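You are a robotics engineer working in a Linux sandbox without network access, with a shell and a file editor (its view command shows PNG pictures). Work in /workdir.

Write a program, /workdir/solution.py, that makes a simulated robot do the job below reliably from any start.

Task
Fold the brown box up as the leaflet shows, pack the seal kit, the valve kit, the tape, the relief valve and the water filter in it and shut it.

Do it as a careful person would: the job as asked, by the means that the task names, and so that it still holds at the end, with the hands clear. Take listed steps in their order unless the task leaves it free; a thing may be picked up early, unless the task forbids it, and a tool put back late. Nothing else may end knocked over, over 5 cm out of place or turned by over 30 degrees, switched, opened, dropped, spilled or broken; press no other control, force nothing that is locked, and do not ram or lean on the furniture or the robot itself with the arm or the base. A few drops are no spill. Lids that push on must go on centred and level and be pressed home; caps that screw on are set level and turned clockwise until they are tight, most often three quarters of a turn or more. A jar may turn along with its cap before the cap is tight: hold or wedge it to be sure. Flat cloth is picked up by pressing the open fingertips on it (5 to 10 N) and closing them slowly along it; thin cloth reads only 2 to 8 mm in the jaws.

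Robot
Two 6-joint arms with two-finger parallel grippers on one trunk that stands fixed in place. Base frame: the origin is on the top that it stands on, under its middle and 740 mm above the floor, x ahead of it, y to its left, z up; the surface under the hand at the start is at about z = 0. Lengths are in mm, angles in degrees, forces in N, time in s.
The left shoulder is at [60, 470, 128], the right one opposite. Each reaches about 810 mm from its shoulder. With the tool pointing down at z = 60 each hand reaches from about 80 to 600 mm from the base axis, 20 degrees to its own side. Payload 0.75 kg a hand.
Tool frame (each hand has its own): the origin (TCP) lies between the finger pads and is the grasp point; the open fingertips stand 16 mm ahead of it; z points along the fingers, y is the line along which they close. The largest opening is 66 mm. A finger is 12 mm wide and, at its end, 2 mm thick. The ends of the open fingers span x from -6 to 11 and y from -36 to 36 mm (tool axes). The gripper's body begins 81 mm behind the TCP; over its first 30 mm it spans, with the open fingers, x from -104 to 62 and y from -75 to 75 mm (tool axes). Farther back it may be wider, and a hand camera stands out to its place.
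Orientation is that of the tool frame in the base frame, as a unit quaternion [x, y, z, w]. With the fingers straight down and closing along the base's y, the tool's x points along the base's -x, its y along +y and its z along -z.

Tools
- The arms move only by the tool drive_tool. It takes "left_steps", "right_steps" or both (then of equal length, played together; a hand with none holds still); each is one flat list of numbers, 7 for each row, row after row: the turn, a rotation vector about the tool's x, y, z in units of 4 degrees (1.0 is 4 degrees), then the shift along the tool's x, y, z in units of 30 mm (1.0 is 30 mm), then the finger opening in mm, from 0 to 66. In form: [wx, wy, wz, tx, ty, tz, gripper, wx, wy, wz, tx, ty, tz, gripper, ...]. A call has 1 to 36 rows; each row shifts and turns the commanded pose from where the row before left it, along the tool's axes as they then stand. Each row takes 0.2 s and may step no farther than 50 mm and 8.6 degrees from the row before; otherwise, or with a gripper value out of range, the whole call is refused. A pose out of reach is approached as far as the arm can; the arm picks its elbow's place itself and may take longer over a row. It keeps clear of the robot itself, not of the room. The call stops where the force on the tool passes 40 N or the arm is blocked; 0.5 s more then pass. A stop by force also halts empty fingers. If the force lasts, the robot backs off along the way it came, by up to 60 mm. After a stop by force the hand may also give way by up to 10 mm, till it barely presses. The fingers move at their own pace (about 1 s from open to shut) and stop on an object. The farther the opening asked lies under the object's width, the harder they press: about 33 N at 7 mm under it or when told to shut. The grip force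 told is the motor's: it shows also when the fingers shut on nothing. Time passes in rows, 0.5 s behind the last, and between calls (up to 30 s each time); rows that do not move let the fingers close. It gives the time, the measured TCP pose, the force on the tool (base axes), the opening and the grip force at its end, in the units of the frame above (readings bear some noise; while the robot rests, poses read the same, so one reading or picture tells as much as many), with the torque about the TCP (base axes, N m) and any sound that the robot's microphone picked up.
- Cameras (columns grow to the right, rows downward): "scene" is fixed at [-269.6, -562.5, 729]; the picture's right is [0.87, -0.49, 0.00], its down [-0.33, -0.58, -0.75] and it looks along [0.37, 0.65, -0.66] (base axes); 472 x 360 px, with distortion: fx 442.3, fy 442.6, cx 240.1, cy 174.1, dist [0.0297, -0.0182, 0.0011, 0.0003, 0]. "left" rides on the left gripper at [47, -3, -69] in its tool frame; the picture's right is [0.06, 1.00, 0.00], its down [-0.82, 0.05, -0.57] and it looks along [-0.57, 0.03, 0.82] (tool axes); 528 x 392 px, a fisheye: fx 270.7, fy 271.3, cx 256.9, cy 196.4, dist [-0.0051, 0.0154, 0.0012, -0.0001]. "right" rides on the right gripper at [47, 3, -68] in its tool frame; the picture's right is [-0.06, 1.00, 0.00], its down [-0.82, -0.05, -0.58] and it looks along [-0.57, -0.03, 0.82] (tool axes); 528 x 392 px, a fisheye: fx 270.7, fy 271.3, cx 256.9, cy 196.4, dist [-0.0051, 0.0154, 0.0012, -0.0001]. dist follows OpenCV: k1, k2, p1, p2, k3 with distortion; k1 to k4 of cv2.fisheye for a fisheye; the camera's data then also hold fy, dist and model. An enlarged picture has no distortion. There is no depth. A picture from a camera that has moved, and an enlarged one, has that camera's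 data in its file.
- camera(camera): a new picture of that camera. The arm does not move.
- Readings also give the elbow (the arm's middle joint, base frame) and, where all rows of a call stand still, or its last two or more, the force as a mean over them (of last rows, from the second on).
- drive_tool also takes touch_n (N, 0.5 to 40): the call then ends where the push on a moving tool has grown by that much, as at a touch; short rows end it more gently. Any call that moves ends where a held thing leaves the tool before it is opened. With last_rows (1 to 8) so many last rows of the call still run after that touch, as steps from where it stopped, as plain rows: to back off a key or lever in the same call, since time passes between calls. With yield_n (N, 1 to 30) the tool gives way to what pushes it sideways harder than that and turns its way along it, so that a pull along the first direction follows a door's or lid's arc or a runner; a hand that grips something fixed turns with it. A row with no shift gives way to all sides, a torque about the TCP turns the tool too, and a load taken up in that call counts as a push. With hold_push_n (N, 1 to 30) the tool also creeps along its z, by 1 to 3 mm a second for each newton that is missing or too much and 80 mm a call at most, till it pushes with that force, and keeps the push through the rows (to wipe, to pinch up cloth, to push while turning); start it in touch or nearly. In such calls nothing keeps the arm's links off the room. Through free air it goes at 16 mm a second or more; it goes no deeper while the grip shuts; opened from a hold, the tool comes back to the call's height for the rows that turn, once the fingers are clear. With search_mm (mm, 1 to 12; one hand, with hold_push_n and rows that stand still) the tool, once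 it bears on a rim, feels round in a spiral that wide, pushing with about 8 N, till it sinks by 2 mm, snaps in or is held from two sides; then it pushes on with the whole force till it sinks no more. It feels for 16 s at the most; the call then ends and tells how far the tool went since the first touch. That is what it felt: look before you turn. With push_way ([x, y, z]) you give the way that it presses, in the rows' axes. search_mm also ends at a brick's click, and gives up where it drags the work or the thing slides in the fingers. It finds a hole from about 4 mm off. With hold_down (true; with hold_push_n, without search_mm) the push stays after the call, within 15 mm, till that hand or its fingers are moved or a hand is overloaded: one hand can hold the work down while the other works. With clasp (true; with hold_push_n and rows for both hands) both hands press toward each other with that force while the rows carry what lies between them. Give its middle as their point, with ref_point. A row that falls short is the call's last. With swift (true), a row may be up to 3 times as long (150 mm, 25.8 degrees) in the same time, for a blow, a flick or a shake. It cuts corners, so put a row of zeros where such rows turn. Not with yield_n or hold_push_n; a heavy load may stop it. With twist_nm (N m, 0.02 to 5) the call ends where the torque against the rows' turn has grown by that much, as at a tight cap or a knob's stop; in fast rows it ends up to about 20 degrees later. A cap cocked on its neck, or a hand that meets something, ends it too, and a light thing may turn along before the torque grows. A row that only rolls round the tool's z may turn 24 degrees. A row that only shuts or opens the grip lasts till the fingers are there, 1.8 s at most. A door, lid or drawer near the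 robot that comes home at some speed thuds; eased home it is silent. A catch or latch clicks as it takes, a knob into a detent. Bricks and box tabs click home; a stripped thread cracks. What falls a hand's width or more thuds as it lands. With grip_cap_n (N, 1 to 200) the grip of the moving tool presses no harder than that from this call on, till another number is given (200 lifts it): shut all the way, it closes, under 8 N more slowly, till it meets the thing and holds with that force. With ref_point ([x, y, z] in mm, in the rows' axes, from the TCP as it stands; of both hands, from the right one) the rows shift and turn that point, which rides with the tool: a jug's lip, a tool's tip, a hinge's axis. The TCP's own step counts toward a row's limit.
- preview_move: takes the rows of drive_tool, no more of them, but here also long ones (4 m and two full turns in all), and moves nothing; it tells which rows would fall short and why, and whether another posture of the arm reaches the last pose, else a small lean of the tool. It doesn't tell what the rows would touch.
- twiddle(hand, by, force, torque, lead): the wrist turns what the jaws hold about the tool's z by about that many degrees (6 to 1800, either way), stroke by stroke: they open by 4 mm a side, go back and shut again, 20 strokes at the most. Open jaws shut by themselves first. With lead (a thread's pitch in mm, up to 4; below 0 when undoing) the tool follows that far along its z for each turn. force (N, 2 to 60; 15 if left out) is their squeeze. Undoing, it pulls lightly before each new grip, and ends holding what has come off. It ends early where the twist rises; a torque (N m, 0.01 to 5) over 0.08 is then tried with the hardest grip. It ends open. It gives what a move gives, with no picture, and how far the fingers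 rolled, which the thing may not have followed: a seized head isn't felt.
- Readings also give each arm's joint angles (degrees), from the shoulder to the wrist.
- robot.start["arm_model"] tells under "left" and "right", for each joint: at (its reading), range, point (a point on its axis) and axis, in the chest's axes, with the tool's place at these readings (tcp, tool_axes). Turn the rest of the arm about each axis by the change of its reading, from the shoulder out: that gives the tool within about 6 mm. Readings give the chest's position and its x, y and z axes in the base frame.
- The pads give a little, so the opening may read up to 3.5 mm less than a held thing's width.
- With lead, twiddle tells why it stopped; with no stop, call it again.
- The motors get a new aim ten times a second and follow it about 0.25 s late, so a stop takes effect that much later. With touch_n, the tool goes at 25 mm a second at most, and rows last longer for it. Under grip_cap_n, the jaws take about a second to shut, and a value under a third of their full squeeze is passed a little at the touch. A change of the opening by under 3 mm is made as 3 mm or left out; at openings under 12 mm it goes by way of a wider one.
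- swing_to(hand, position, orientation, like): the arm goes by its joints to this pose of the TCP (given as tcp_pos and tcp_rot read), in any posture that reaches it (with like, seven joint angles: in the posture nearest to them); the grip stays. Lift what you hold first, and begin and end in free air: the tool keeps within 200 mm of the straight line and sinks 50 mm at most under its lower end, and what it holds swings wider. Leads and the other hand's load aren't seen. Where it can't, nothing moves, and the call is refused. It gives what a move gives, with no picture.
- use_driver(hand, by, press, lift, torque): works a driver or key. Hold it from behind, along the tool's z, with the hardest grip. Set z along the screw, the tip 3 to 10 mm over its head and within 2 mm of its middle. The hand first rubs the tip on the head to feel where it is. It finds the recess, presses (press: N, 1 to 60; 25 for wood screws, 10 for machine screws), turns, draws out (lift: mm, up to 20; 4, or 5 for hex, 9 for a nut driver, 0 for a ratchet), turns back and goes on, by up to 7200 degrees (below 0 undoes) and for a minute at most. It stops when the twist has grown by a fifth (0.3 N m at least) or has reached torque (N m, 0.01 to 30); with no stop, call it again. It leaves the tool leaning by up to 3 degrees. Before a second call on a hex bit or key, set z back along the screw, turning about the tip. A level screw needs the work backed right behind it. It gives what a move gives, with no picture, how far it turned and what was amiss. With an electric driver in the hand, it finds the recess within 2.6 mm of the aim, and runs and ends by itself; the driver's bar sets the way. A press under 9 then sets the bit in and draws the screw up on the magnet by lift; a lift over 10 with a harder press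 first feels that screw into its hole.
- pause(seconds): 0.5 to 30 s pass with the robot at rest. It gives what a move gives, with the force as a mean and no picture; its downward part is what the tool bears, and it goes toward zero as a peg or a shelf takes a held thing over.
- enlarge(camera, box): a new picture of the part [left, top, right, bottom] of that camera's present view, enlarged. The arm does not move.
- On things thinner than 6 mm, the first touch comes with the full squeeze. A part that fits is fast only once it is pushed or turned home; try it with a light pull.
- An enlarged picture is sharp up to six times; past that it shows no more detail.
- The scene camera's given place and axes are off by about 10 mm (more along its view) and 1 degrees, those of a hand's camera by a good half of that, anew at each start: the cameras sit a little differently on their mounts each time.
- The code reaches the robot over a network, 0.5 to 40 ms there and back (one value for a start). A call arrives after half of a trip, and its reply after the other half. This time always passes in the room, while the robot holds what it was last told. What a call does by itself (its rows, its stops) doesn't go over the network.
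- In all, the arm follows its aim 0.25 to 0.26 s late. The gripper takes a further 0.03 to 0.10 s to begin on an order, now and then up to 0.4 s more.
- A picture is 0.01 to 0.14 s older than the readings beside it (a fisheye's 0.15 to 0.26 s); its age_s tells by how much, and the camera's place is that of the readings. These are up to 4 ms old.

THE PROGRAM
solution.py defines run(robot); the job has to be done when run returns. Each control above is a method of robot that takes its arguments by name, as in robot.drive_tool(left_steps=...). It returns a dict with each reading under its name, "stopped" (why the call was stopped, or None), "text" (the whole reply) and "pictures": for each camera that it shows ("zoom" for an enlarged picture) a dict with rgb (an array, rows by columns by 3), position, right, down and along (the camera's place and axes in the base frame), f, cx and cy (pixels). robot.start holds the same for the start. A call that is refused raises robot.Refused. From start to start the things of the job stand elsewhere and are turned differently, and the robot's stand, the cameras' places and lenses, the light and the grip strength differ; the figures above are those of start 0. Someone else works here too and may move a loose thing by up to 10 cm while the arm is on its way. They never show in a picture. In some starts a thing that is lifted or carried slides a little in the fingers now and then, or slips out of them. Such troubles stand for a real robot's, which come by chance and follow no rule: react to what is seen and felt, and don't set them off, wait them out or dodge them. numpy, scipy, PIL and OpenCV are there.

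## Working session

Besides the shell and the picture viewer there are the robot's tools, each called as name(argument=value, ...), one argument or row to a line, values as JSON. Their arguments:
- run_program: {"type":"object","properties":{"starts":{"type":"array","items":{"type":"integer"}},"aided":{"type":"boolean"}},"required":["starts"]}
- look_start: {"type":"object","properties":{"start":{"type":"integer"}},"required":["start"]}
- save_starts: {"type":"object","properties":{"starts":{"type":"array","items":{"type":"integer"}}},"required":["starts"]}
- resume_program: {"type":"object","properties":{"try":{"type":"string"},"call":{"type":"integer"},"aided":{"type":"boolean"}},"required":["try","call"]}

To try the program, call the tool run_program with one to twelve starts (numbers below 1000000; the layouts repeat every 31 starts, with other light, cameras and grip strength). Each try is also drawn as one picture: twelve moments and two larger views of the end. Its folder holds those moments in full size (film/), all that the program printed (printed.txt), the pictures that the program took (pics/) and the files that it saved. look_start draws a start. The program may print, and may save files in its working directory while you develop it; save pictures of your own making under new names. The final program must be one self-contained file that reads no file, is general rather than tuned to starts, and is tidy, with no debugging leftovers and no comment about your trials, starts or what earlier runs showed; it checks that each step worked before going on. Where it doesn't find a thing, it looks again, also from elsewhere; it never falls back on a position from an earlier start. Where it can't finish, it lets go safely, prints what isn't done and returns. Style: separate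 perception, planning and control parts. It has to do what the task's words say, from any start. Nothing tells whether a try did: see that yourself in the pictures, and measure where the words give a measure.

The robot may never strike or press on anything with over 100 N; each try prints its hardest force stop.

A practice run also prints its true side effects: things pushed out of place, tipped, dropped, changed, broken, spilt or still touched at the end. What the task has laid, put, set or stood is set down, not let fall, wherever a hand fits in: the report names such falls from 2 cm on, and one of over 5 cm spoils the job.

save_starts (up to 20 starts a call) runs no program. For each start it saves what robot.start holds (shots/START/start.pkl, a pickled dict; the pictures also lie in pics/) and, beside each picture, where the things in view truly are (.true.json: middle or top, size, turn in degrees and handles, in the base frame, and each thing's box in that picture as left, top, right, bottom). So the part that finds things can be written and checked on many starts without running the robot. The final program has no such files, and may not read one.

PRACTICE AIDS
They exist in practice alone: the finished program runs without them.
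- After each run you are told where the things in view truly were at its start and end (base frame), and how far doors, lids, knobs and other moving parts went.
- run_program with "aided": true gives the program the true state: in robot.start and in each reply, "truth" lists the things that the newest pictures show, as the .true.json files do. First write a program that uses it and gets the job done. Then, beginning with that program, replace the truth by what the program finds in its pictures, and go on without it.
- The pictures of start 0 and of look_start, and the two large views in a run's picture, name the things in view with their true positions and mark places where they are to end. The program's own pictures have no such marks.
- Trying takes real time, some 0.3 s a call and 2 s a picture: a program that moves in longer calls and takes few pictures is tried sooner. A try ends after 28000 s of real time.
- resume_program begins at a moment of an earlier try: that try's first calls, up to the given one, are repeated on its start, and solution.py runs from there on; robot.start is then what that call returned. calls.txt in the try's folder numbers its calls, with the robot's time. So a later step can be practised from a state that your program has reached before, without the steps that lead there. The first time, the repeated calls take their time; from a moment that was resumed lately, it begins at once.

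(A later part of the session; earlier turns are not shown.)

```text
truly, at the end (base frame, mm): brown box middle [63.0, 154.0, 2.0], turned 31.0 degrees; seal kit middle [10.0, -130.0, 22.0], turned -8.0 degrees; valve kit middle [1.0, -230.0, 22.0], turned -3.0 degrees; tape middle [110.0, -140.0, 21.0], turned -96.0 degrees; water filter middle [195.0, -198.0, 23.0], turned -6.0 degrees; brown box right back ear middle [122.0, 308.0, 23.0], turned to 36.6 degrees (shut 90.0, open 0.0); brown box back wall middle [7.0, 247.0, 2.0], turned to 0.1 degrees (shut 90.0, open 0.0); brown box right lid wing middle [57.0, 401.0, 2.0], turned to 0.2 degrees (shut 90.0, open 0.0); brown box right side middle [176.0, 222.0, 6.0], turned to 9.4 degrees (shut 90.0, open 0.0); brown box left back ear middle [-107.0, 178.0, 2.0], turned to 0.5 degrees (shut 90.0, open 0.0); brown box lid middle [-46.0, 335.0, 2.0], turned to -0.1 degrees (shut 90.0, open 0.0); brown box left side middle [-52.0, 85.0, 2.0], turned to 0.5 degrees (shut 90.0, open 0.0); brown box left lid wing middle [-153.0, 275.0, 2.0], turned to -0.0 degrees (shut 90.0, open 0.0); brown box front wall middle [118.0, 61.0, 2.0], turned to -0.0 degrees (shut 90.0, open 0.0); brown box wall top middle [134.0, 35.0, 2.0], turned to -0.0 degrees (shut 90.0, open 0.0); brown box right front ear middle [232.0, 130.0, 6.0], turned to -0.0 degrees (shut 90.0, open 0.0)
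truly, parts that move: brown box inner wall turns from 90 (shut) to 0 (open) degrees: -0 at the start, -0 to -0 on the way, -0 at the end; brown box right front ear turns from 90 (shut) to 0 (open) degrees: -0 at the start, -0 to -0 on the way, -0 at the end; brown box wall top turns from 90 (shut) to 0 (open) degrees: -0 at the start, -0 to -0 on the way, -0 at the end; brown box front wall turns from 90 (shut) to 0 (open) degrees: -0 at the start, -0 to -0 on the way, -0 at the end; brown box right side turns from 90 (shut) to 0 (open) degrees: 0 at the start, 0 to 32.7 on the way, 9.4 at the end; brown box left front ear turns from 90 (shut) to 0 (open) degrees: -0 at the start, -0 to -0 on the way, -0 at the end; brown box left side turns from 90 (shut) to 0 (open) degrees: 0 at the start, 0 to 0.5 on the way, 0.5 at the end; brown box right back ear turns from 90 (shut) to 0 (open) degrees: 0 at the start, 0 to 66.4 on the way, 36.6 at the end
Trying again: the right side does not rise.
Trying again: the right side does not rise.
Trying again: the right side does not rise.
Trying again: the right side does not rise.

start 320: the program ran to its end; ended at 297 s after 232 calls; force stops 3, the hardest at 55 N; side effects: kit box right side is still touched; picture: runs/065_start320/film.png
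truly, at the start (base frame, mm): brown box middle [87.0, 190.0, 2.0], turned -3.0 degrees; seal kit middle [13.0, -170.0, 22.0], turned -10.0 degrees; brown box inside top [87.0, 191.0, 3.0], turned -3.0 degrees; valve kit middle [-1.0, -269.0, 22.0], turned -5.0 degrees; tape middle [112.0, -184.0, 21.0], turned -98.0 degrees; relief valve middle [103.0, -284.0, 23.0], turned -98.0 degrees; water filter middle [194.0, -246.0, 23.0], turned -8.0 degrees; brown box right lid wing middle [219.0, 398.0, 2.0], turned to 0.0 degrees (shut 90.0, open 0.0); brown box right back ear middle [224.0, 291.0, 2.0], turned to 0.0 degrees (shut 90.0, open 0.0); spares board middle [90.0, -232.0, 6.0], turned -98.0 degrees; brown box lid flap middle [101.0, 499.0, 2.0], turned to 0.0 degrees (shut 90.0, open 0.0); orange t-shirt middle [616.0, -284.0, 46.0], its own corners (two of the hem, then the upper outer ends) [[518.0, -241.0, 2.0], [550.0, -260.0, 1.0], [520.0, -324.0, 30.0], [520.0, -309.0, 4.0]], the middle of its top edge [675.0, -305.0, 79.0], 12% lying open; box leaflet middle [425.0, 112.0, 133.0], turned -108.0 degrees; brown box lid middle [96.0, 401.0, 2.0], turned to 0.0 degrees (shut 90.0, open 0.0); brown box right side middle [220.0, 183.0, 2.0], turned to 0.0 degrees (shut 90.0, open 0.0); brown box back wall middle [92.0, 298.0, 2.0], turned to -0.0 degrees (shut 90.0, open 0.0)
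truly, at the end (base frame, mm): brown box middle [51.0, 63.0, 17.0], turned -12.0 degrees; seal kit middle [7.0, -181.0, 22.0], turned -8.0 degrees; brown box inside top [51.0, 65.0, 18.0], turned -12.0 degrees; valve kit middle [-3.0, -280.0, 22.0], turned -3.0 degrees; tape middle [106.0, -191.0, 21.0], turned -96.0 degrees; relief valve middle [101.0, -291.0, 23.0], turned -95.0 degrees; water filter middle [191.0, -249.0, 23.0], turned -5.0 degrees; brown box right side middle [139.0, 42.0, 41.0], turned to 123.6 degrees (shut 90.0, open 0.0); brown box right back ear middle [153.0, 147.0, 49.0], turned to 19.0 degrees (shut 90.0, open 0.0); brown box right front ear middle [122.0, -63.0, 29.0], turned to -8.7 degrees (shut 90.0, open 0.0); brown box back wall middle [72.0, 168.0, 24.0], turned to -15.1 degrees (shut 90.0, open 0.0); brown box front wall middle [29.0, -42.0, 5.0], turned to 6.4 degrees (shut 90.0, open 0.0); brown box wall top middle [23.0, -71.0, 5.0], turned to 5.6 degrees (shut 90.0, open 0.0); brown box right lid wing middle [214.0, 247.0, 15.0], turned to 0.2 degrees (shut 90.0, open 0.0); brown box inner wall middle [17.0, -100.0, 10.0], turned to 5.2 degrees (shut 90.0, open 0.0); brown box lid middle [93.0, 269.0, 13.0], turned to 1.8 degrees (shut 90.0, open 0.0)
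truly, parts that move: brown box right lid wing turns from 90 (shut) to 0 (open) degrees: 0 at the start, 0 to 0.2 on the way, 0.2 at the end; brown box right back ear turns from 90 (shut) to 0 (open) degrees: 0 at the start, 0 to 58.9 on the way, 19 at the end; brown box lid flap turns from 90 (shut) to 0 (open) degrees: 0 at the start, 0 to 0 on the way, 0 at the end; brown box lid turns from 90 (shut) to 0 (open) degrees: 0 at the start, -2.1 to 4.7 on the way, 1.8 at the end; brown box right side turns from 90 (shut) to 0 (open) degrees: 0 at the start, 0 to 124.1 on the way, 123.6 at the end; brown box back wall turns from 90 (shut) to 0 (open) degrees: -0 at the start, -43.2 to 1.6 on the way, -15.1 at the end; brown box right front ear turns from 90 (shut) to 0 (open) degrees: -0 at the start, -9.7 to -0 on the way, -8.7 at the end; brown box front wall turns from 90 (shut) to 0 (open) degrees: -0 at the start, -6 to 7.3 on the way, 6.4 at the end
Trying again: stopped in row 3 (left hand): the force on the tool passed its limit at 40 N (the readings are from after the stop); the commanded pose is now the measured one.
Trying again: the right side does not rise.
Trying again: the box is not where it was.
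Trying again: the box is not where it was.
Trying again: the box is not where it was.
Trying again: the right side is not between the fingers.

start 332: the program ran to its end; ended at 1005 s after 595 calls; force stops 0; side effects: none; picture: runs/065_start332/film.png
truly, at the start (base frame, mm): brown box middle [88.0, 164.0, 2.0], turned -9.0 degrees; seal kit middle [9.0, -190.0, 22.0], turned 9.0 degrees; brown box inside top [88.0, 166.0, 3.0], turned -9.0 degrees; valve kit middle [27.0, -288.0, 22.0], turned 14.0 degrees; tape middle [107.0, -172.0, 21.0], turned -79.0 degrees; relief valve middle [130.0, -269.0, 23.0], turned -79.0 degrees; water filter middle [205.0, -204.0, 23.0], turned 11.0 degrees; brown box right lid wing middle [243.0, 357.0, 2.0], turned to 0.0 degrees (shut 90.0, open 0.0); brown box lid flap middle [137.0, 470.0, 2.0], turned to 0.0 degrees (shut 90.0, open 0.0); brown box right back ear middle [236.0, 249.0, 2.0], turned to 0.0 degrees (shut 90.0, open 0.0); brown box lid middle [121.0, 373.0, 2.0], turned to 0.0 degrees (shut 90.0, open 0.0); box leaflet middle [391.0, 100.0, 133.0], turned -89.0 degrees; brown box back wall middle [105.0, 271.0, 2.0], turned to -0.0 degrees (shut 90.0, open 0.0); orange t-shirt middle [617.0, -284.0, 46.0], its own corners (two of the hem, then the upper outer ends) [[518.0, -241.0, 2.0], [550.0, -259.0, 1.0], [520.0, -323.0, 30.0], [520.0, -309.0, 4.0]], the middle of its top edge [675.0, -305.0, 79.0], 12% lying open; spares board middle [102.0, -224.0, 6.0], turned -79.0 degrees; brown box right side middle [219.0, 143.0, 2.0], turned to 0.0 degrees (shut 90.0, open 0.0)
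truly, at the end (base frame, mm): spares board middle [102.0, -224.0, 6.0], turned -79.0 degrees; brown box back wall middle [173.0, 109.0, 28.0], turned to 87.8 degrees (shut 90.0, open 0.0); brown box wall top middle [185.0, -52.0, 55.0], turned to 78.8 degrees (shut 90.0, open 0.0); brown box front wall middle [185.0, -55.0, 28.0], turned to 89.6 degrees (shut 90.0, open 0.0); brown box lid middle [179.0, 34.0, 51.0], turned to 94.6 degrees (shut 90.0, open 0.0); brown box inner wall middle [185.0, -48.0, 30.0], turned to 100.3 degrees (shut 90.0, open 0.0); box leaflet middle [401.0, 100.0, 133.0], turned -90.0 degrees; brown box lid flap middle [184.0, -43.0, 26.0], turned to 85.2 degrees (shut 90.0, open 0.0); brown box right lid wing middle [277.0, 38.0, 31.0], turned to 101.5 degrees (shut 90.0, open 0.0); brown box right side middle [285.0, 34.0, 28.0], turned to 90.9 degrees (shut 90.0, open 0.0); brown box left lid wing middle [81.0, 24.0, 31.0], turned to 101.4 degrees (shut 90.0, open 0.0); brown box left side middle [74.0, 19.0, 28.0], turned to 91.3 degrees (shut 90.0, open 0.0)
truly, parts that move: brown box right lid wing turns from 90 (shut) to 0 (open) degrees: 0 at the start, -0.5 to 172 on the way, 101.5 at the end; brown box lid flap turns from 90 (shut) to 0 (open) degrees: 0 at the start, -21.4 to 120.2 on the way, 85.2 at the end; brown box right back ear turns from 90 (shut) to 0 (open) degrees: 0 at the start, -69.7 to 155.3 on the way, 89.5 at the end; brown box lid turns from 90 (shut) to 0 (open) degrees: 0 at the start, -0.6 to 94.6 on the way, 94.6 at the end; brown box back wall turns from 90 (shut) to 0 (open) degrees: -0 at the start, -0.5 to 90.5 on the way, 87.8 at the end; brown box right side turns from 90 (shut) to 0 (open) degrees: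 0 at the start, 0 to 158.4 on the way, 90.9 at the end; brown box left back ear turns from 90 (shut) to 0 (open) degrees: 0 at the start, -68.4 to 151.3 on the way, 89.5 at the end; brown box front wall turns from 90 (shut) to 0 (open) degrees: -0 at the start, -0.5 to 90.5 on the way, 89.6 at the end
Trying again: an arm has no free way.

start 313: the program ran to its end; ended at 473 s after 345 calls; force stops 0; side effects: kit box back is still touched; picture: runs/065_start313/film.png
truly, at the start (base frame, mm): brown box middle [88.0, 169.0, 2.0], turned 15.0 degrees; seal kit middle [29.0, -149.0, 22.0], turned -14.0 degrees; brown box inside top [87.0, 171.0, 3.0], turned 15.0 degrees; valve kit middle [9.0, -247.0, 22.0], turned -9.0 degrees; tape middle [127.0, -170.0, 21.0], turned -102.0 degrees; relief valve middle [112.0, -269.0, 23.0], turned -102.0 degrees; water filter middle [205.0, -237.0, 23.0], turned -12.0 degrees; brown box right lid wing middle [151.0, 408.0, 2.0], turned to 0.0 degrees (shut 90.0, open 0.0); brown box right back ear middle [189.0, 307.0, 2.0], turned to 0.0 degrees (shut 90.0, open 0.0); orange t-shirt middle [617.0, -284.0, 46.0], its own corners (two of the hem, then the upper outer ends) [[518.0, -241.0, 2.0], [550.0, -259.0, 1.0], [520.0, -323.0, 30.0], [520.0, -309.0, 4.0]], the middle of its top edge [675.0, -305.0, 79.0], 12% lying open; brown box right side middle [216.0, 203.0, 2.0], turned to 0.0 degrees (shut 90.0, open 0.0); box leaflet middle [390.0, 80.0, 133.0], turned -92.0 degrees
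truly, at the end (base frame, mm): brown box middle [65.0, 138.0, 2.0], turned 21.0 degrees; seal kit middle [29.0, -149.0, 22.0], turned -14.0 degrees; valve kit middle [9.0, -247.0, 22.0], turned -9.0 degrees; tape middle [127.0, -170.0, 21.0], turned -102.0 degrees; relief valve middle [112.0, -269.0, 23.0], turned -102.0 degrees; water filter middle [205.0, -237.0, 23.0], turned -12.0 degrees; brown box right back ear middle [152.0, 280.0, 21.0], turned to 36.9 degrees (shut 90.0, open 0.0); brown box back wall middle [27.0, 240.0, 2.0], turned to 0.1 degrees (shut 90.0, open 0.0); brown box right lid wing middle [104.0, 382.0, 2.0], turned to 0.3 degrees (shut 90.0, open 0.0); brown box left back ear middle [-97.0, 192.0, 2.0], turned to 0.6 degrees (shut 90.0, open 0.0); brown box right side middle [189.0, 185.0, 4.0], turned to 4.9 degrees (shut 90.0, open 0.0); brown box lid middle [-9.0, 336.0, 2.0], turned to -0.0 degrees (shut 90.0, open 0.0); brown box left side middle [-60.0, 92.0, 2.0], turned to 0.6 degrees (shut 90.0, open 0.0); brown box left lid wing middle [-125.0, 296.0, 2.0], turned to 0.1 degrees (shut 90.0, open 0.0); brown box front wall middle [103.0, 37.0, 2.0], turned to -0.0 degrees (shut 90.0, open 0.0); brown box right front ear middle [227.0, 84.0, 4.0], turned to -0.0 degrees (shut 90.0, open 0.0)
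truly, parts that move: brown box right lid wing turns from 90 (shut) to 0 (open) degrees: 0 at the start, 0 to 0.3 on the way, 0.3 at the end; brown box right back ear turns from 90 (shut) to 0 (open) degrees: 0 at the start, 0 to 67.9 on the way, 36.9 at the end; brown box right side turns from 90 (shut) to 0 (open) degrees: 0 at the start, 0 to 22.1 on the way, 4.9 at the end; brown box back wall turns from 90 (shut) to 0 (open) degrees: -0 at the start, -0 to 0.1 on the way, 0.1 at the end; brown box right front ear turns from 90 (shut) to 0 (open) degrees: -0 at the start, -0 to -0 on the way, -0 at the end; brown box front wall turns from 90 (shut) to 0 (open) degrees: -0 at the start, -0 to -0 on the way, -0 at the end; brown box lid turns from 90 (shut) to 0 (open) degrees: 0 at the start, -0.1 to 0 on the way, -0 at the end; brown box left back ear turns from 90 (shut) to 0 (open) degrees: 0 at the start, 0 to 0.6 on the way, 0.6 at the end
Trying again: the right side does not rise.
Trying again: the right side does not rise.
Trying again: the right side does not rise.
Trying again: the right side does not rise.
```

```bash
cd /workdir && for s in 313 328 321; do echo "## $s"; grep -v "^calib" runs/065_start$s/out.txt | cut -c1-150 | sed -n 1,38p; done
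```

```text
## 313
ready [-4.7 -1.8 -0. ] ('leaflet', array([-0.2, -1. ,  0.8])) ('board', array([ -3.9,   1. , 180.7]))
CHECKPOINT cal call 35 t 75.1 [88 169 15] 
meas #40 t79 [-0.9  0.2  0.1]
drawn  #42 l (-27.6 25.9 5.1) e(-4.7 -1.9 1.2) F(6 6 10) g66 [71 142 15] 
meas #47 t88 [ 1.  -0.2  0.8]
pair 14.1 16.8 14.6
meas #52 t95 [ 0.4 -0.4  0.6]
meas #57 t99 [ 0.4 -0.2  0.6]
down   #58 l (164.0 111.6 0.6) e(0.5 -0.4 0.6) F(1 1 16) g65 [70 142 15] 
push   #59 l (151.9 113.6 0.8) e(-5.6 1.6 0.2) F(13 -5 0) g66 [67 141 16] 
lift   #60 l (124.9 117.5 41.2) e(-11.3 5.5 -2.4) F(1 0 -3) g66 [66 142 16] rbe=2
meas #65 t111 [ 0.4 -0.5  0.7] rs -1/0
down   #66 l (164.6 114.1 -0.5) e(1.6 2.1 0.7) F(2 4 19) g65 [58 141 16] rbe=2
push   #67 l (154.5 114.9 -0.4) e(-3.0 2.9 0.2) F(15 -3 -1) g66 [56 141 17] rbe=2
lift   #68 l (130.6 117.1 41.0) e(-5.7 5.1 -2.7) F(6 0 -6) g66 [51 139 19] rs=22 rbe=48
meas #73 t123 [-0.4 -0.2  0.4] rs 5/7
down   #74 l (163.9 114.8 5.3) e(-0.9 2.8 1.0) F(0 4 18) g66 [44 140 18] rs=7 rbe=21
push   #75 l (151.5 115.6 5.7) e(-5.9 3.6 0.3) F(11 -3 -1) g66 [44 141 18] rs=9 rbe=18
lift   #76 l (131.6 117.4 41.9) e(-4.6 5.4 -2.1) F(5 1 -4) g66 [45 137 20] rs=22 rbe=52 ls=1
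meas #81 t134 [-0.1 -0.3 -0.2] rs 7/8
down   #82 l (167.0 113.9 6.8) e(1.8 1.9 0.8) F(2 3 17) g66 [37 137 19] rs=8 rbe=24 ls=1
push   #83 l (149.7 115.6 7.6) e(-7.6 3.6 0.9) F(7 -6 0) g66 [37 138 19] rs=10 rbe=22 ls=1
lift   #84 l (130.1 118.8 41.6) e(-6.1 6.8 -2.2) F(3 1 -5) g66 [37 139 19] rs=14 rbe=64 ls=1
meas #89 t145 [-0.2 -0.5  0.5] rs 5/6
TROUBLE #89 the right side does not rise | lift_side < fold_side [36 139 19] rs=6 rbe=30 ls=1
meas #98 t153 [ 0.  -0.3  0.5] rs 4/6
meas #104 t164 [-0.2 -0.3  0.6]
drawn  #106 l (43.6 43.2 4.8) e(1.0 2.0 1.0) F(-7 -1 15) g66 [65 143 20] rs=6 rbe=30 ls=1
meas #111 t173 [ 0.3 -0.5 -0.1]
pair 13.5 17.1 12.9
meas #116 t180 [ 0.2 -0.8 -0.2]
meas #121 t184 [ 0.2 -0.6 -0.2]
down   #122 l (164.7 113.1 4.2) e(0.1 1.1 0.8) F(-1 3 18) g65 [65 144 20] rs=6 rbe=30 ls=1
push   #123 l (150.0 114.5 4.6) e(-7.5 2.5 0.3) F(10 -5 -0) g66 [65 144 20] rs=10 rbe=24 ls=1
lift   #124 l (128.1 118.2 40.4) e(-8.2 6.2 -3.4) F(2 2 -4) g66 [66 144 20] rs=13 rbe=65 ls=1
meas #129 t195 [-0.6 -0.6  0.6] rs 4/7
down   #130 l (165.2 113.8 4.8) e(0.5 1.8 0.8) F(-1 5 20) g65 [63 144 19] rs=7 rbe=33 ls=1
push   #131 l (149.6 114.2 5.1) e(-7.9 2.2 0.3) F(9 -4 4) g66 [63 143 20] rs=8 rbe=31 ls=1
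## 328
ready [-1.   1.4  0.4] ('leaflet', array([2.4, 0.7, 0.1])) ('board', array([-0.1,  1.1,  0.1]))
CHECKPOINT cal call 37 t 88.6 [60 172 -20] 
meas #42 t93 [-0.6 -0.5  0. ]
drawn  #44 l (31.7 21.9 4.2) e(2.3 -3.7 0.4) F(-5 5 8) g66 [77 137 -19] 
meas #49 t101 [-0.4 -0.8 -0.7]
pair 4.6 15.8 3.2
meas #56 t116 [-0.8 -1.1 -0.8]
meas #61 t120 [-0.8 -1.1 -0.8]
down   #62 l (163.1 113.7 0.2) e(-0.4 1.7 0.2) F(0 1 15) g65 [78 136 -19] 
push   #63 l (151.6 112.3 0.7) e(-5.9 0.3 0.5) F(17 -2 1) g66 [73 137 -19] rbe=1
lift   #64 l (117.9 114.9 34.0) e(-18.4 2.9 -9.1) F(7 -0 -2) g66 [69 139 -19] rs=1
meas #69 t132 [-0.7 -0.5 -0.4] rs 1/1
down   #70 l (163.0 112.9 0.9) e(-0.7 0.9 0.4) F(-3 3 14) g66 [69 139 -19] rs=1
push   #71 l (152.8 113.0 1.2) e(-4.7 1.0 0.3) F(20 -3 -2) g66 [65 141 -19] rbe=1
lift   #72 l (119.8 115.9 34.2) e(-16.4 3.9 -9.2) F(9 -1 -3) g65 [61 142 -19] 
meas #77 t143 [-0.6 -0.2  0. ] rs 0/0
down   #78 l (161.7 114.2 0.8) e(-2.0 2.2 0.4) F(-0 2 11) g66 [61 142 -19] 
push   #79 l (153.7 113.9 1.2) e(-3.8 1.9 0.4) F(20 -3 -1) g66 [58 143 -18] 
lift   #80 l (121.6 118.1 34.5) e(-14.7 6.1 -8.8) F(11 -3 -4) g65 [53 145 -18] rs=1
meas #85 t153 [ 0.  -0.6 -0.5] rs 1/1
down   #86 l (163.2 114.2 1.2) e(-0.6 2.2 0.4) F(1 1 17) g65 [53 145 -18] rs=1
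push   #87 l (154.3 114.6 1.6) e(-3.2 2.6 0.4) F(21 -4 -1) g66 [51 146 -18] rbe=1
lift   #88 l (121.1 119.8 34.2) e(-15.1 7.8 -9.1) F(10 1 -4) g65 [48 148 -17] lw=1
meas #93 t163 [-0.3 -1.1 -0.7] rs 0/0
TROUBLE #93 the right side does not rise | lift_side < fold_side [48 148 -17] lw=1
meas #102 t172 [-0.1 -1.  -0.7] rs -1/0
meas #108 t181 [-0.  -0.9 -0.6]
drawn  #110 l (35.2 47.5 4.2) e(3.1 -3.5 0.3) F(-8 3 14) g66 [76 137 -17] lw~1
meas #115 t189 [ 0.4 -0.8 -0.4]
pair 6.0 17.1 10.8
meas #120 t196 [ 0.1 -1.2 -0.4]
meas #125 t200 [ 0.1 -1.2 -0.5]
down   #126 l (163.1 112.2 -0.2) e(-0.2 0.2 0.3) F(0 -0 10) g66 [77 137 -17] lw=1
push   #127 l (149.8 111.6 0.2) e(-7.7 -0.4 0.4) F(17 -3 -0) g66 [72 138 -17] rbe=1 lw=1
lift   #128 l (122.9 113.9 37.7) e(-13.4 1.9 -5.6) F(10 -2 -2) g66 [66 141 -16] rs=25 rbe=50 lw=1
meas #133 t212 [-0.7 -1.  -0.6] rs 9/9
down   #134 l (165.3 113.7 8.2) e(-0.2 1.7 0.6) F(0 2 15) g65 [66 141 -16] rs=9 rbe=25 lw=1
push   #135 l (148.4 114.2 8.5) e(-8.8 2.2 0.3) F(15 -0 1) g66 [64 141 -16] rs=11 rbe=20 lw=1
## 321
ready [ 1.1 -1.   1. ] ('leaflet', array([-188.4,    2.4, -271.4])) ('board', array([-1.8, -2.6,  0.1]))
CHECKPOINT cal call 31 t 65.7 [196 -95 -165] 
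pair 15.8 15.7 15.8
meas #36 t72 [-0.   0.2 -0.2]
meas #41 t76 [-0.1 -0.5 -0.2]
down   #42 r (-163.9 112.6 -6.4) e(-0.4 0.6 -6.4) F(-1 1 1) g66 [196 -94 -165] 
push   #43 r (-153.3 109.1 -4.7) e(4.2 -2.9 -2.7) F(-22 -2 -4) g66 [195 -94 -165] ls=4
lift   #44 r (-123.4 106.9 34.0) e(12.8 -5.1 -6.9) F(-12 -3 1) g66 [195 -94 -165] ls=43 lbe=47
meas #49 t88 [ 1.   0.3 -0.3] ls 19/18
pair 17.2 17.1 17.6
meas #56 t96 [ 0.8 -0.  -0.2]
over   #59 r (-92.3 16.6 28.3) e(-21.0 1.6 9.4) F(-18 -5 10) g0 [186 -100 -166] front=1 back=-2 rfe=1 ls=100 lbe=21
held   #65 r (-81.6 19.7 11.7) e(-10.3 4.7 -7.1) F(-10 6 -6) g0 [173 -102 -168] rfe=1 ls=95 lbe=20
meas #70 t117 [ 1.3  4.9 -0.2] ls 76/80
over   #72 r (-84.6 18.3 12.2) e(-13.4 3.3 -6.6) F(-20 -8 0) g0 [176 -103 -163] front=1 rs=1 rfe=1 ls=95 lbe=20
held   #78 r (-78.9 14.4 12.7) e(-7.7 -0.6 -6.1) F(-7 4 -12) g0 [170 -103 -162] front=1 rs=1 rfe=1 ls=94 lbe=20
meas #83 t136 [ 1.8  8.  -1.9] ls 76/81
CHECKPOINT s0 call 85 t 139.2 [218 -99 -155 t13] rs=3 rfe=1 ls=82 lbe=20
berth [ 168. -215. -182.] 14
way [ 185.4 -154.5 -168. ] 14
meas #91 t148 [ -5.  -15.2  -4.7]
TROUBLE #91 the box is not where it was | approach < slide_to [176 -49 -148 t16] front=2 rim=4 inner=3 back=-7 rs~3 rfe~1 ls=112 lbe=21 lfe=-1
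meas #99 t154 [ 17.  -19.6 -10.5] rs 15/3
berth [ 168. -215. -182.] 14
way [ 182.6 -145.3 -167.7] -30
meas #105 t160 [ -3.2 -14.4  -4.3]
TROUBLE #105 the box is not where it was | approach < slide_to [186 -57 -148 t15] front=2 rim=3 inner=2 back=-6 rs~3 rfe~1 ls=110 lbe=20 lfe=-1
meas #113 t166 [ -4.9 -26.7  -1.7] rs 90/3
berth [ 168.  -213.  -181.5] 14
way [ 175.6 -147.8 -165.6] -21
meas #119 t170 [ -5.7 -13.4  -2.6]
TROUBLE #119 the box is not where it was | approach < slide_to [152 -29 -148 t15] front=2 rim=1 inner=1 back=-5 lid=-1 rs~3 rfe~1 ls=108 lbe=20 lfe=-1
meas #127 t177 [  6.9 -12.8  -8.5] rs 91/3
berth [ 168.  -213.  -181.5] 14
way [ 164.5 -131.9 -167. ] -37
meas #133 t182 [ -5.4 -12.5  -3.3]
TROUBLE #133 the box is not where it was | approach < slide_to [146 -24 -150 t15] front=2 rim=1 inner=1 back=-5 lid=-1 rs~3 rfe~1 ls=107 lbe=20 lfe=-2
meas #141 t188 [  7.  -10.9  -8.6] rs 91/3
```

```bash
cd /workdir && sed -n 1,75p src/b_models.py; grep -n "def lift_side" -A28 src_v5/h_job.py; ls runs | tail -32 | tr '\n' ' '
```

```text
# Balls (x, y, z, radius) that cover the hand's body in the tool frame, and one finger's at gap 0.
BODY_BALLS = np.array(
    [(0, y, -95, 22) for y in (-58, -29, 0, 29, 58)]
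    + [(50, 0, -74, 14), (30, 0, -82, 12), (-82, 0, -103, 27), (-62, 0, -115, 24),
       (-35, 0, -110, 18), (-3, 0, -130, 27), (0, 0, -165, 35), (0, 0, -200, 38)], float)
FINGER_BALLS = np.array(
    [(3 - back / 22 + side * spread, 0.75 + 0.255 * min(back, 55), 16 - back, radius)
     for back, spread, radius in ((3, 3, 3), (9, 4, 4), (17, 4.5, 5.5), (28, 6.5, 7), (42, 9, 9),
                                  (56, 13, 11), (70, 14, 11), (86, 8, 12))
     for side in (-1, 1)])
LINK_BALLS = 12


def arm_balls(kinematics, q, gap, load=None):
    """Centres and radii of balls that cover the fingers, the hand, its load and the arm, in this order."""
    finger = FINGER_BALLS + vec(0, gap / 2, 0, 0)
    held = [(x * (load.size[0] / 2 - 8), y * (load.size[1] / 2 - 8), 11, 10)
            for x in (-1, -0.5, 0, 0.5, 1) for y in (-1, 1)] if load else []
    hand = np.vstack([finger, finger * vec(1, -1, 1, 1), BODY_BALLS, *held])
    elbow, wrist, tcp, tool, _ = kinematics.links(q)
    elbow, wrist = elbow[..., None, :], wrist[..., None, :]
    along = np.linspace(0.15, 1, 6)[:, None]
    centres = np.concatenate([tcp[..., None, :] + hand[:, :3] @ np.swapaxes(tool, -1, -2),
                              wrist + along * (elbow - wrist),
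                              elbow + along * (kinematics.shoulder - elbow)], -2)
    return centres, np.r_[hand[:, 3], np.full(6, 34.0), np.full(6, 45.0)]


CARD = 3.0          # thickness of the card


@dataclass(frozen=True)
class Panel:
    """A rigid part of the blank, in the flat blank's frame: x to its right, y toward its lid."""
    parent: str
    hinge: tuple            # a point of its crease
    outward: tuple          # direction from the crease across the panel
    outline: tuple

    @property
    def axis(self):
        return vec(self.outward[1], -self.outward[0], 0)

    @property
    def moment(self):
        """What it takes to fold the crease, in N mm."""
        return 1.7 * np.ptp(np.array(self.outline) @ self.axis[:2])

    @cached_property
    def ring(self):
        """Points all round it, half way through the card."""
        corners = np.c_[self.outline, np.full(len(self.outline), CARD / 2)]
        return np.vstack([np.linspace(start, end, 1 + int(np.linalg.norm(end - start) / 30), endpoint=False)
                          for start, end in zip(corners, np.roll(corners, -1, 0))])

    def spot(self, out, along, z=0.0):
        """A point so far out from the crease and along it; z is 0 on the outer face."""
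        return vec(*self.hinge, z) + out * vec(*self.outward, 0) + along * self.axis

    def width(self, along):
        outs = np.arange(1, 160, 0.5)
        return outs[(outline_distance(self.outline, self.spot(outs[:, None], along)) > 0).argmax()] - 0.25


def make_panels():
    def whole(half):
        return tuple(half) + tuple((-x, y) for x, y in reversed(half))

    panels = {
        "base": Panel("", (0, 0), (0, 1), whole([(106.5, -81.5), (106.5, 81.5)])),
        "front": Panel("base", (0, -81.5), (0, -1), whole([(108, -134.6), (108, -81.5)])),
        "rim": Panel("front", (0, -134.6), (0, -1), whole([(103.5, -141.5), (103.5, -134.6)])),
        "inner": Panel("rim", (0, -141.5), (0, -1), whole(
061_start143 061_start221 061_start236 061_start245 061_start49 062_start100 062_start105 062_start109 062_start120 062_start221 062_start245 062_start31 062_start49 063_start221 064_start100 064_start105 064_start109 064_start143 064_start245 064_start49 065_start313 065_start317 065_start320 065_start321 065_start322 065_start323 065_start328 065_start329 065_start331 065_start332 065_start333 065_start335 
```

```bash
cd /workdir && for d in runs/061_* runs/062_*; do echo "## $d"; awk '/CHECKPOINT s3 /{exit} /^push/{p=$3" "$10$11$12" "$14$15$16} /^lift/{s=""; for(i=14;i<=NF;i++)s=s" "$i; print p" ->"s} /^TROUBLE/{print substr($0,1,90)}' $d/out.txt | cut -c1-90; done
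```

```text
## runs/061_start100
TROUBLE #48 a move fell short | play < play < work < lift_edge < fold_side [32 150 0] 
TROUBLE #73 a move fell short | play < play < work < lift_edge < fold_side [5 148 -1] 
TROUBLE #93 a move fell short | play < work < lift_edge < fold_side [-11 148 -1] 
l F(8-30) [-37153-4] -> [-41 154 -5]
l F(12-64) [-62161-8] -> [-63 161 -8] rs=1
l F(18-63) [-75166-10] -> [-83 169 -9]
l F(21-70) [-88171-10] -> [-92 173 -10]
l F(22-72) [-94173-10] -> [-96 174 -10] rs=1
l F(19-61) [-97173-10] -> [-99 175 -9] rs=1
TROUBLE #159 the right side does not stand | fold_side [-104 174 -9] rs=1
l F(8-3-1) [-124179-9] -> [-126 178 -8]
l F(10-51) [-146181-7] -> [-148 182 -8]
l F(11-2-2) [-167183-7] -> [-168 183 -7]
TROUBLE #203 the left arm does not reach | steps_along < work < lift_edge < fold_side [-18
## runs/061_start105
l F(16-3-2) [6117527] -> [66 173 27] rbe=1
l F(18-5-3) [6417127] -> [65 171 27]
l F(19-4-3) [6317028] -> [66 171 28] rs=1
TROUBLE #106 the right side does not stand | fold_side [65 170 28] rs=1
l F(17-31) [5616629] -> [54 163 30] rs=46
l F(8-31) [5416330] -> [54 163 30] rs=63
l F(-22-5-4) [142194-5] -> [138 195 -4] rs=92 rbe=-38 rfe=-38 ls=5
l F(-21-3-2) [139195-5] -> [140 195 -5] rs=92 rbe~-38 rfe=-38 ls=64
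## runs/061_start109
r F(-30-14-11) [192-58170] -> [193 -59 169] ls=78
r F(21-5-1) [176-216-179] -> [176 -216 -179] rs=50 rfe=1 ls=93 lbe~-38 lfe=-38
## runs/061_start143
l F(21-4-2) [861861] -> [85 185 1] rs=51
l F(-20-5-3) [1552060] -> [155 206 0] rs=91 rbe=-34 rfe=-34 ls=48 lbe=1
## runs/061_start221
l F(21-4-3) [521817] -> [62 182 7]
l F(20-3-1) [561818] -> [56 181 9] rs=2
l F(20-5-1) [5318010] -> [51 180 10] rs=49
l F(-20-41) [1762080] -> [180 209 0] front=1 rs=93 rbe~-38 rfe=-38 ls=50
## runs/061_start236
l F(25-5-4) [891861] -> [88 186 1] rs=51
l F(-20-5-3) [1562091] -> [157 209 1] rs=93 rbe=-37 rfe=-37 ls=49 lbe=1
## runs/061_start245
l F(22-4-3) [39183-4] -> [44 184 -3] rs=2
l F(22-3-2) [40184-2] -> [38 184 -2] rs=54
l F(-18-2-4) [1692133] -> [157 215 3] rs=93 rbe~-38 rfe=-38 ls=6
l F(-20-3-1) [1592153] -> [159 215 3] rs=93 rbe~-38 rfe=-38 ls=52
## runs/061_start49
TROUBLE #44 stopped in row 4 (left hand): the arm was blocked (hand on something outside);
TROUBLE #65 a move fell short | play < play < work < lift_edge < fold_side [60 176 -20] 
TROUBLE #88 stopped in row 3 (left hand): the arm was blocked (hand on something outside);
l F(22-1-2) [42182-19] -> [40 183 -18] rs=48
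l F(-22-4-4) [145203-4] -> [142 203 -3] rs=92 rbe=-36 rfe=-36 ls=6
l F(-22-4-2) [143203-4] -> [144 202 -4] rs=92 rbe=-36 rfe=-36 ls=60
## runs/062_start100
TROUBLE #50 the blank has not come along | draw_out [76 173 2] 
l F(22-41) [881804] -> [93 180 4] rs=3
l F(22-2-0) [891805] -> [88 179 5] rs=60
l F(-21-6-1) [1742080] -> [170 208 0] rs=93 rbe~-37 rfe=-37 ls=4 lbe=1
l F(-21-5-1) [1742090] -> [175 209 0] rs=92 rbe~-37 rfe=-37 ls=57
## runs/062_start105
l F(18-2-2) [6117427] -> [64 172 27] rs=1
l F(22-4-0) [6317227] -> [60 169 28] rs=55
l F(6-20) [6016928] -> [61 169 28] rs=65
l F(-21-3-3) [140201-4] -> [134 202 -3] rs=94 rbe=-39 rfe=-39 ls=5
l F(-20-5-1) [137202-4] -> [139 202 -4] rs=94 rbe~-39 rfe=-39 ls=56
## runs/062_start109
TROUBLE #43 stopped in row 1 (right hand): the arm was blocked (hand on something outside)
r F(-27-8-4) [193-58170] -> [193 -58 170] ls=79
r F(20-5-4) [174-213-180] -> [175 -213 -180] rs=50 rfe=1 ls=93 lbe=-38 lfe=-38
## runs/062_start120
l F(23-6-4) [711430] -> [71 143 0] rs=53
l F(-22-6-3) [1632101] -> [163 210 1] rs=92 rbe=-36 rfe=-36 ls=45
## runs/062_start221
TROUBLE #44 the blank has not come along | draw_out [78 182 7] 
l F(20-1-0) [8818010] -> [92 179 10]
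l F(20-2-3) [8617612] -> [87 176 12]
l F(20-3-2) [7817314] -> [78 173 14]
l F(20-1-1) [7117116] -> [72 171 17]
l F(19-3-2) [6616819] -> [67 167 20]
l F(18-1-1) [5916322] -> [60 161 23]
TROUBLE #124 the right side does not stand | fold_side [60 161 23] 
l F(18-4-1) [4116224] -> [42 161 25]
l F(18-3-0) [3715926] -> [36 158 27] front=1
l F(18-2-3) [3115528] -> [32 155 28] rfe=1
l F(170-4) [2815329] -> [29 153 29] rs=4 rfe=1
l F(172-3) [2515030] -> [25 150 31] rs=49
TROUBLE #186 stopped in row 19 (left hand): the force on the tool passed its limit at 45 N
l F(-19-21) [1742040] -> [174 204 0] rs=92 rbe~-36 rfe=-36 ls=6 lbe=1
l F(-18-4-1) [1752040] -> [176 204 0] rs=92 rbe~-36 rfe=-36 ls=38 lbe=1
## runs/062_start245
l F(22-1-1) [62187-2] -> [74 188 -1] rs=3
l F(23-2-1) [711890] -> [70 189 0] rs=56
TROUBLE #123 stopped in row 8 (left hand): the arm was blocked (hand on something outside)
l F(-22-42) [1782202] -> [180 220 1] rs=92 rbe~-38 rfe=-38 ls=49
## runs/062_start31
l F(21-3-1) [751609] -> [83 160 10] rs=3
l F(23-30) [8116010] -> [78 159 11] rs=59
l F(-21-4-3) [158204-2] -> [161 204 -2] rs=91 rbe~-35 rfe=-34 ls=6 lbe=1
l F(-21-4-1) [163204-2] -> [165 204 -3] rs=91 rbe~-35 rfe=-33 ls=60
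## runs/062_start49
TROUBLE #61 stopped in row 4 (left hand): the arm was blocked (arm near the other arm); th
TROUBLE #85 stopped in row 4 (left hand): the arm was blocked (hand on something outside);
TROUBLE #110 stopped in row 5 (left hand): the arm was blocked (hand on something outside)
l F(21-0-2) [65181-18] -> [65 182 -18] rs=1
l F(22-4-3) [64182-18] -> [51 188 -14] rs=26
TROUBLE #153 a move fell short | play < work < lift_edge < fold_side [52 187 -14] rs=7
l F(2503) [58192-13] -> [40 196 -11] rs=32 ls=1
l F(28-23) [38197-11] -> [30 199 -10] rs=50 ls=1
TROUBLE #187 stopped in row 9 (left hand): the force on the tool passed its limit at 40 N 
```

```bash
cd /workdir && ls runs | grep -E "^0(2[2-9]|30|60)" | tr '\n' ' '; for d in runs/060_*; do echo "## $d"; grep -v -E "^calib|^meas|^pair" $d/out.txt | cut -c1-135 | head -42; break; done; for d in runs/030_*; do echo "## $d";  cut -c1-170 $d/out.txt | head -30; done; ls runs/060_* | head -12
```

```text
022_start13 022_start26 022_start29 022_start4 022_start6 022_start8 023_start13 023_start26 023_start29 023_start4 023_start6 023_start8 024_start4 025_start4 026_start4 027_start4 028_start4 029_start4 030_start4 060_start100 060_start105 060_start49 ## runs/060_start100
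ready [-0.8  0.7 -0.5] ('leaflet', array([434.7,  40.6, -90.1])) ('board', array([-2.2, -0.5, -0.1]))
CHECKPOINT cal call 37 t 99.4 [32 149 0] 
CHECKPOINT held call 45 t 114.0 [32 149 0] 
base  z0 0.9 F11 dz -0.8 F-1 a0.0 | z 11.8 slip 0.2 0.2
p18   z0 1.1 F14 dz -0.9 F0 a0.0 | z 13.9 slip 13.8 13.9
p5    z0 0.9 F15 dz -0.8 F-3 a0.1 | z 12.1 slip 0.1 0.1
l0    z0 4.0 F20 dz -3.1 F3 a0.1 | z 6.9 slip 6.8 7.1
l24   z0 1.5 F13 dz -1.4 F2 a0.0 | z 14.0 slip 14.0 14.2
fast  z0 1.0 F15 dz -0.7 F1 a0.0 | z 12.8 slip 12.8 13.0
s27   z0 1.1 F13 dz -0.9 F1 a-0.0 | z 11.1 slip 0.1 0.1
s13   z0 1.0 F14 dz -0.8 F4 a0.1 | z 12.1 slip 11.6 12.6
yaw   z0 0.9 F11 dz -0.9 F2 a0.6 | z 5.6 slip 4.4 4.7
tilt  z0 1.9 F15 dz -1.7 F0 a1.2 | z 4.0 slip 2.9 3.5
l5    z0 0.7 F14 dz -0.3 F5 a1.2 | z 10.0 slip -0.6 -0.6
base  z0 0.9 F15 dz -0.7 F-1 a1.1 | z 11.9 slip -0.9 -0.8
p18   z0 1.0 F13 dz -0.8 F3 a1.1 | z 11.5 slip -0.8 -0.9
p5    z0 0.8 F15 dz -0.6 F-3 a1.2 | z 10.7 slip -0.6 -0.6
  ! ['left hand out of reach, approached as far as the arm can: row 4 (row 4: the arm would meet the other arm; short by 8.0 mm and 1.0
EXC play:1442 < work:1789 < exp:2427 < run:2351 <run_path>.Trouble: a move fell short
real 264 cpu 16 [22 144 6] rs=1
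## runs/030_start4
RESUMED cal /tmp/ck/131.8_154_276_290_154_-268_296.pkl [ 131.8  154.5  276.2  289.5  153.6 -268.   296.2]
best right (105, 35, 0, -35) 19.8 [ 89.9  42.9  71.8  21.6  34.  -35.6]
hold   #55 r (-34.4 -8.6 4.7) e(0.6 1.4 -0.3) F(2 6 16) g66 [56 180 6] 
F      #65 r (-32.4 -12.7 5.0) e(-0.7 -0.5 -0.0) F(-10 -1 18) g65 [54 179 7] rs=40
== 0 0.4(159.4,-0.2 F19,-6,-2) 11.5(158.0,9.8 F15,2,-4) 19.2(156.2,16.8 F16,3,-4) 30.1(152.1,25.9 F14,3,-1) 40.0(146.9,33.2 F13,2,2) [54 179 7] rs=15
CHECKPOINT lifted call 67 t 159.2 [54 179 7] rs=15
== 60 63.1(132.2,34.4 F7,-6,-4) off29.2(165.3,3.0 F-2,2,2) 3s29.2(166.0,2.9 F-1,1,2) [53 179 7] rs=29
== 90 96.6(103.6,41.4 F7,-6,-1) off47.2(157.6,17.6 F-3,3,2) 3s47.2(158.5,17.8 F-3,3,1) [53 179 7] rs=47
== 90 97.1(103.3,41.1 F7,-5,-0) dw98.9(102.0,41.2 F6,-4,-0) off57.3(158.3,18.2 F-5,4,0) 3s57.2(159.2,18.1 F-3,3,1) [53 179 7] rs=57
== 120 125.4(82.7,36.1 F6,-5,-1) off64.2(143.9,30.5 F-4,5,0) 3s64.2(144.4,30.8 F-3,4,1) [53 179 7] rs=64
== 145 142.9(72.5,26.9 F6,2,14) off73.0(130.9,36.7 F-4,4,-0) 3s72.9(131.7,37.2 F-3,4,0) [53 179 7] rs=73 rbe=-5 rfe=-5
  ! ['stopped in row 13 (left hand): the force on the tool passed its limit at 46 N (the readings are from after the stop); the commanded pose is now the measured one']
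EXC play:919 < follow:882 < exp:1137 < run:1082 <run_path>.Trouble: stopped in row 13 (left hand): the force on the tool passed its limit at 46 N (the readings are from a
real 202 cpu 1 [53 179 7] rs=147 rbe=-33 rfe=-33
runs/060_start100:
calls.txt
film
film.png
log.pkl
out.txt
pics
printed.txt
solution.py

runs/060_start105:
calls.txt
```

```bash
cd /workdir && for d in runs/025_* runs/029_*; do echo "## $d";  cut -c1-150 $d/out.txt | head -48; done
```

```text
## runs/025_start4
RESUMED cal /tmp/ck/131.8_154_276_290_154_-268_296.pkl [ 131.8  154.5  276.2  289.5  153.6 -268.   296.2]
best right (90, 25, 0, -25) 20.0 [92.5 49.6 55.2  1.9 50.2 -4.3]
hold   #56 r (-25.0 2.4 4.0) e(0.0 2.4 -1.0) F(0 5 17) g66 [56 180 6] 
best left 270 20.0 [-61.7   2.2 130.9  -4.9  48.5  25.7]
== 66 4 90 8 dn:0.0(165.1,-0.9)F2,12 p:0.0(162.4,-0.7)F9,5 3:3.5(157.8,2.6)F3,-5 6:0.8(153.8,5.4)F0,-4 9:0.8(152.6,8.4)F0,-4 12:0.8(151.7,10.7)F1,-5 o
best left 90 19.9 [ -52.9    5.4  127.6   -8.8   51.4 -143.4]
== 0 8 90 8 dn:0.8(165.1,-0.8)F3,12 p:0.8(163.3,-1.0)F11,-0 4:4.2(162.3,2.4)F7,-0 6:6.7(162.1,4.8)F7,-8 9:10.3(161.5,8.3)F8,-7 12:12.7(161.2,10.1)F7,-
best left 90 19.7 [ -46.3   10.6  122.7  -25.3   68.2 -128.4]
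== 66 30 90 8 dn:0.0(164.8,-0.1)F4,15 p:0.0(160.9,0.3)F11,-2 3:0.8(159.8,2.9)F7,-4 6:3.3(159.7,5.3)F6,-5 9:5.5(159.2,7.4)F7,-6 12:0.1(149.1,11.4)F2,-4
best left 0 19.9 [-52.5   5.9 127.2  -8.8  51.4 -53. ]
== 0 8 0 8 dn:0.1(164.8,0.5)F1,16 p:0.1(161.3,0.6)F7,-2 3:0.0(152.7,3.1)F1,-4 6:0.0(151.4,5.9)F1,-4 9:0.0(150.9,8.9)F1,-3 12:0.0(150.3,12.9)F1,-4 off:
best left 270 20.0 [-62.3   1.8 131.5  -5.   48.3  24.6]
== 66 4 90 14 dn:0.0(163.0,-0.7)F-0,14 p:0.0(158.1,-0.8)F9,6 6:4.5(155.9,3.3)F8,-6 12:10.1(155.0,8.7)F9,-6 18:16.0(153.5,14.0)F8,-6 24:2.8(140.6,18.6)
best left 90 19.8 [ -54.4    4.4  128.1  -15.8   56.  -140.9]
== 66 15 90 14 dn:2.8(164.7,-0.4)F2,14 p:2.8(157.8,-0.3)F12,-2 13:12.1(155.2,8.1)F8,-6 24:22.2(152.5,17.1)F8,-6 34:32.1(148.3,25.2)F9,-4 45:43.5(142.2
best left 90 19.8 [ -55.1    3.5  129.4  -16.    55.5 -141.5]
== 66 15 90 4 dn:17.2(165.1,-0.7)F2,10 p:17.2(155.4,-0.4)F5,0 28:26.9(151.5,8.8)F1,-6 39:36.5(146.9,16.8)F3,-7 49:45.0(142.3,23.9)F4,-7 60:56.4(134.2,
real 350 cpu 2 [46 177 7] rs=26
## runs/029_start4
RESUMED cal /tmp/ck/131.8_154_276_290_154_-268_296.pkl [ 131.8  154.5  276.2  289.5  153.6 -268.   296.2]
best right (105, 35, 0, -35) 19.8 [ 89.9  42.9  71.8  21.6  34.  -35.6]
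hold   #55 r (-35.6 -10.8 4.7) e(-0.6 -0.8 -0.3) F(1 1 18) g66 [56 179 6] 
== 0 -0.0(160.6,-0.6 F13,-4,1) 8.4(157.1,7.2 F9,2,-7) 0.0(141.4,16.1 F1,1,-4) [52 178 7] 
== 1 0.0(159.6,-0.4 F13,-6,1) 9.0(157.5,7.8 F9,2,-6) 0.0(142.5,16.5 F2,-2,-4) [49 178 7] 
== 2 0.0(160.8,-0.5 F11,-3,-2) 8.9(157.6,7.7 F10,2,-6) 0.0(142.6,15.8 F1,1,-4) [46 178 8] 
== 3 0.0(160.9,-0.7 F14,-7,2) 8.3(157.9,7.2 F10,1,-6) 0.0(141.4,15.4 F2,-1,-4) [43 178 8] 
== 4 0.0(161.3,-0.5 F15,-5,-2) 10.0(158.9,8.6 F10,3,-6) 0.0(142.0,16.8 F0,1,-5) [41 178 8] 
== 5 0.0(161.1,-0.7 F15,-6,0) 8.5(158.6,7.2 F11,2,-6) 0.0(141.1,16.2 F1,-1,-4) [39 178 8] 
CHECKPOINT lifted call 110 t 203.5 [39 178 8] 
== 60 0.0(126.3,47.6 F4,-5,-3) off0.0(164.0,2.5 F-2,2,2) 3s0.0(164.3,1.8 F-2,2,2) [39 178 8] 
== 90 0.0(96.2,54.8 F4,-5,-0) off0.0(157.8,18.5 F-3,4,1) 3s0.0(158.5,18.0 F-3,2,2) [39 178 8] 
== 90 0.0(96.5,55.9 F4,-4,0) dw0.0(95.4,55.9 F2,-2,-1) off0.0(157.1,17.8 F-4,4,2) 3s0.0(158.1,17.8 F-2,4,-0) [39 178 8] 
== 120 0.0(69.8,48.5 F2,-5,-1) off0.0(143.3,30.7 F-3,5,-0) 3s0.0(144.0,30.9 F-3,5,0) [39 178 8] 
== 145 0.0(55.0,30.4 F1,-0,3) off0.0(129.7,37.9 F-4,5,-0) 3s0.0(130.2,38.3 F-3,3,-0) [39 178 8] 
== 170 0.0(52.4,7.8 F1,-2,3) off0.0(114.6,40.2 F-3,4,-1) 3s0.0(115.0,40.5 F-2,3,-0) [39 178 9] 
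real 357 cpu 3 [39 178 9] 
```

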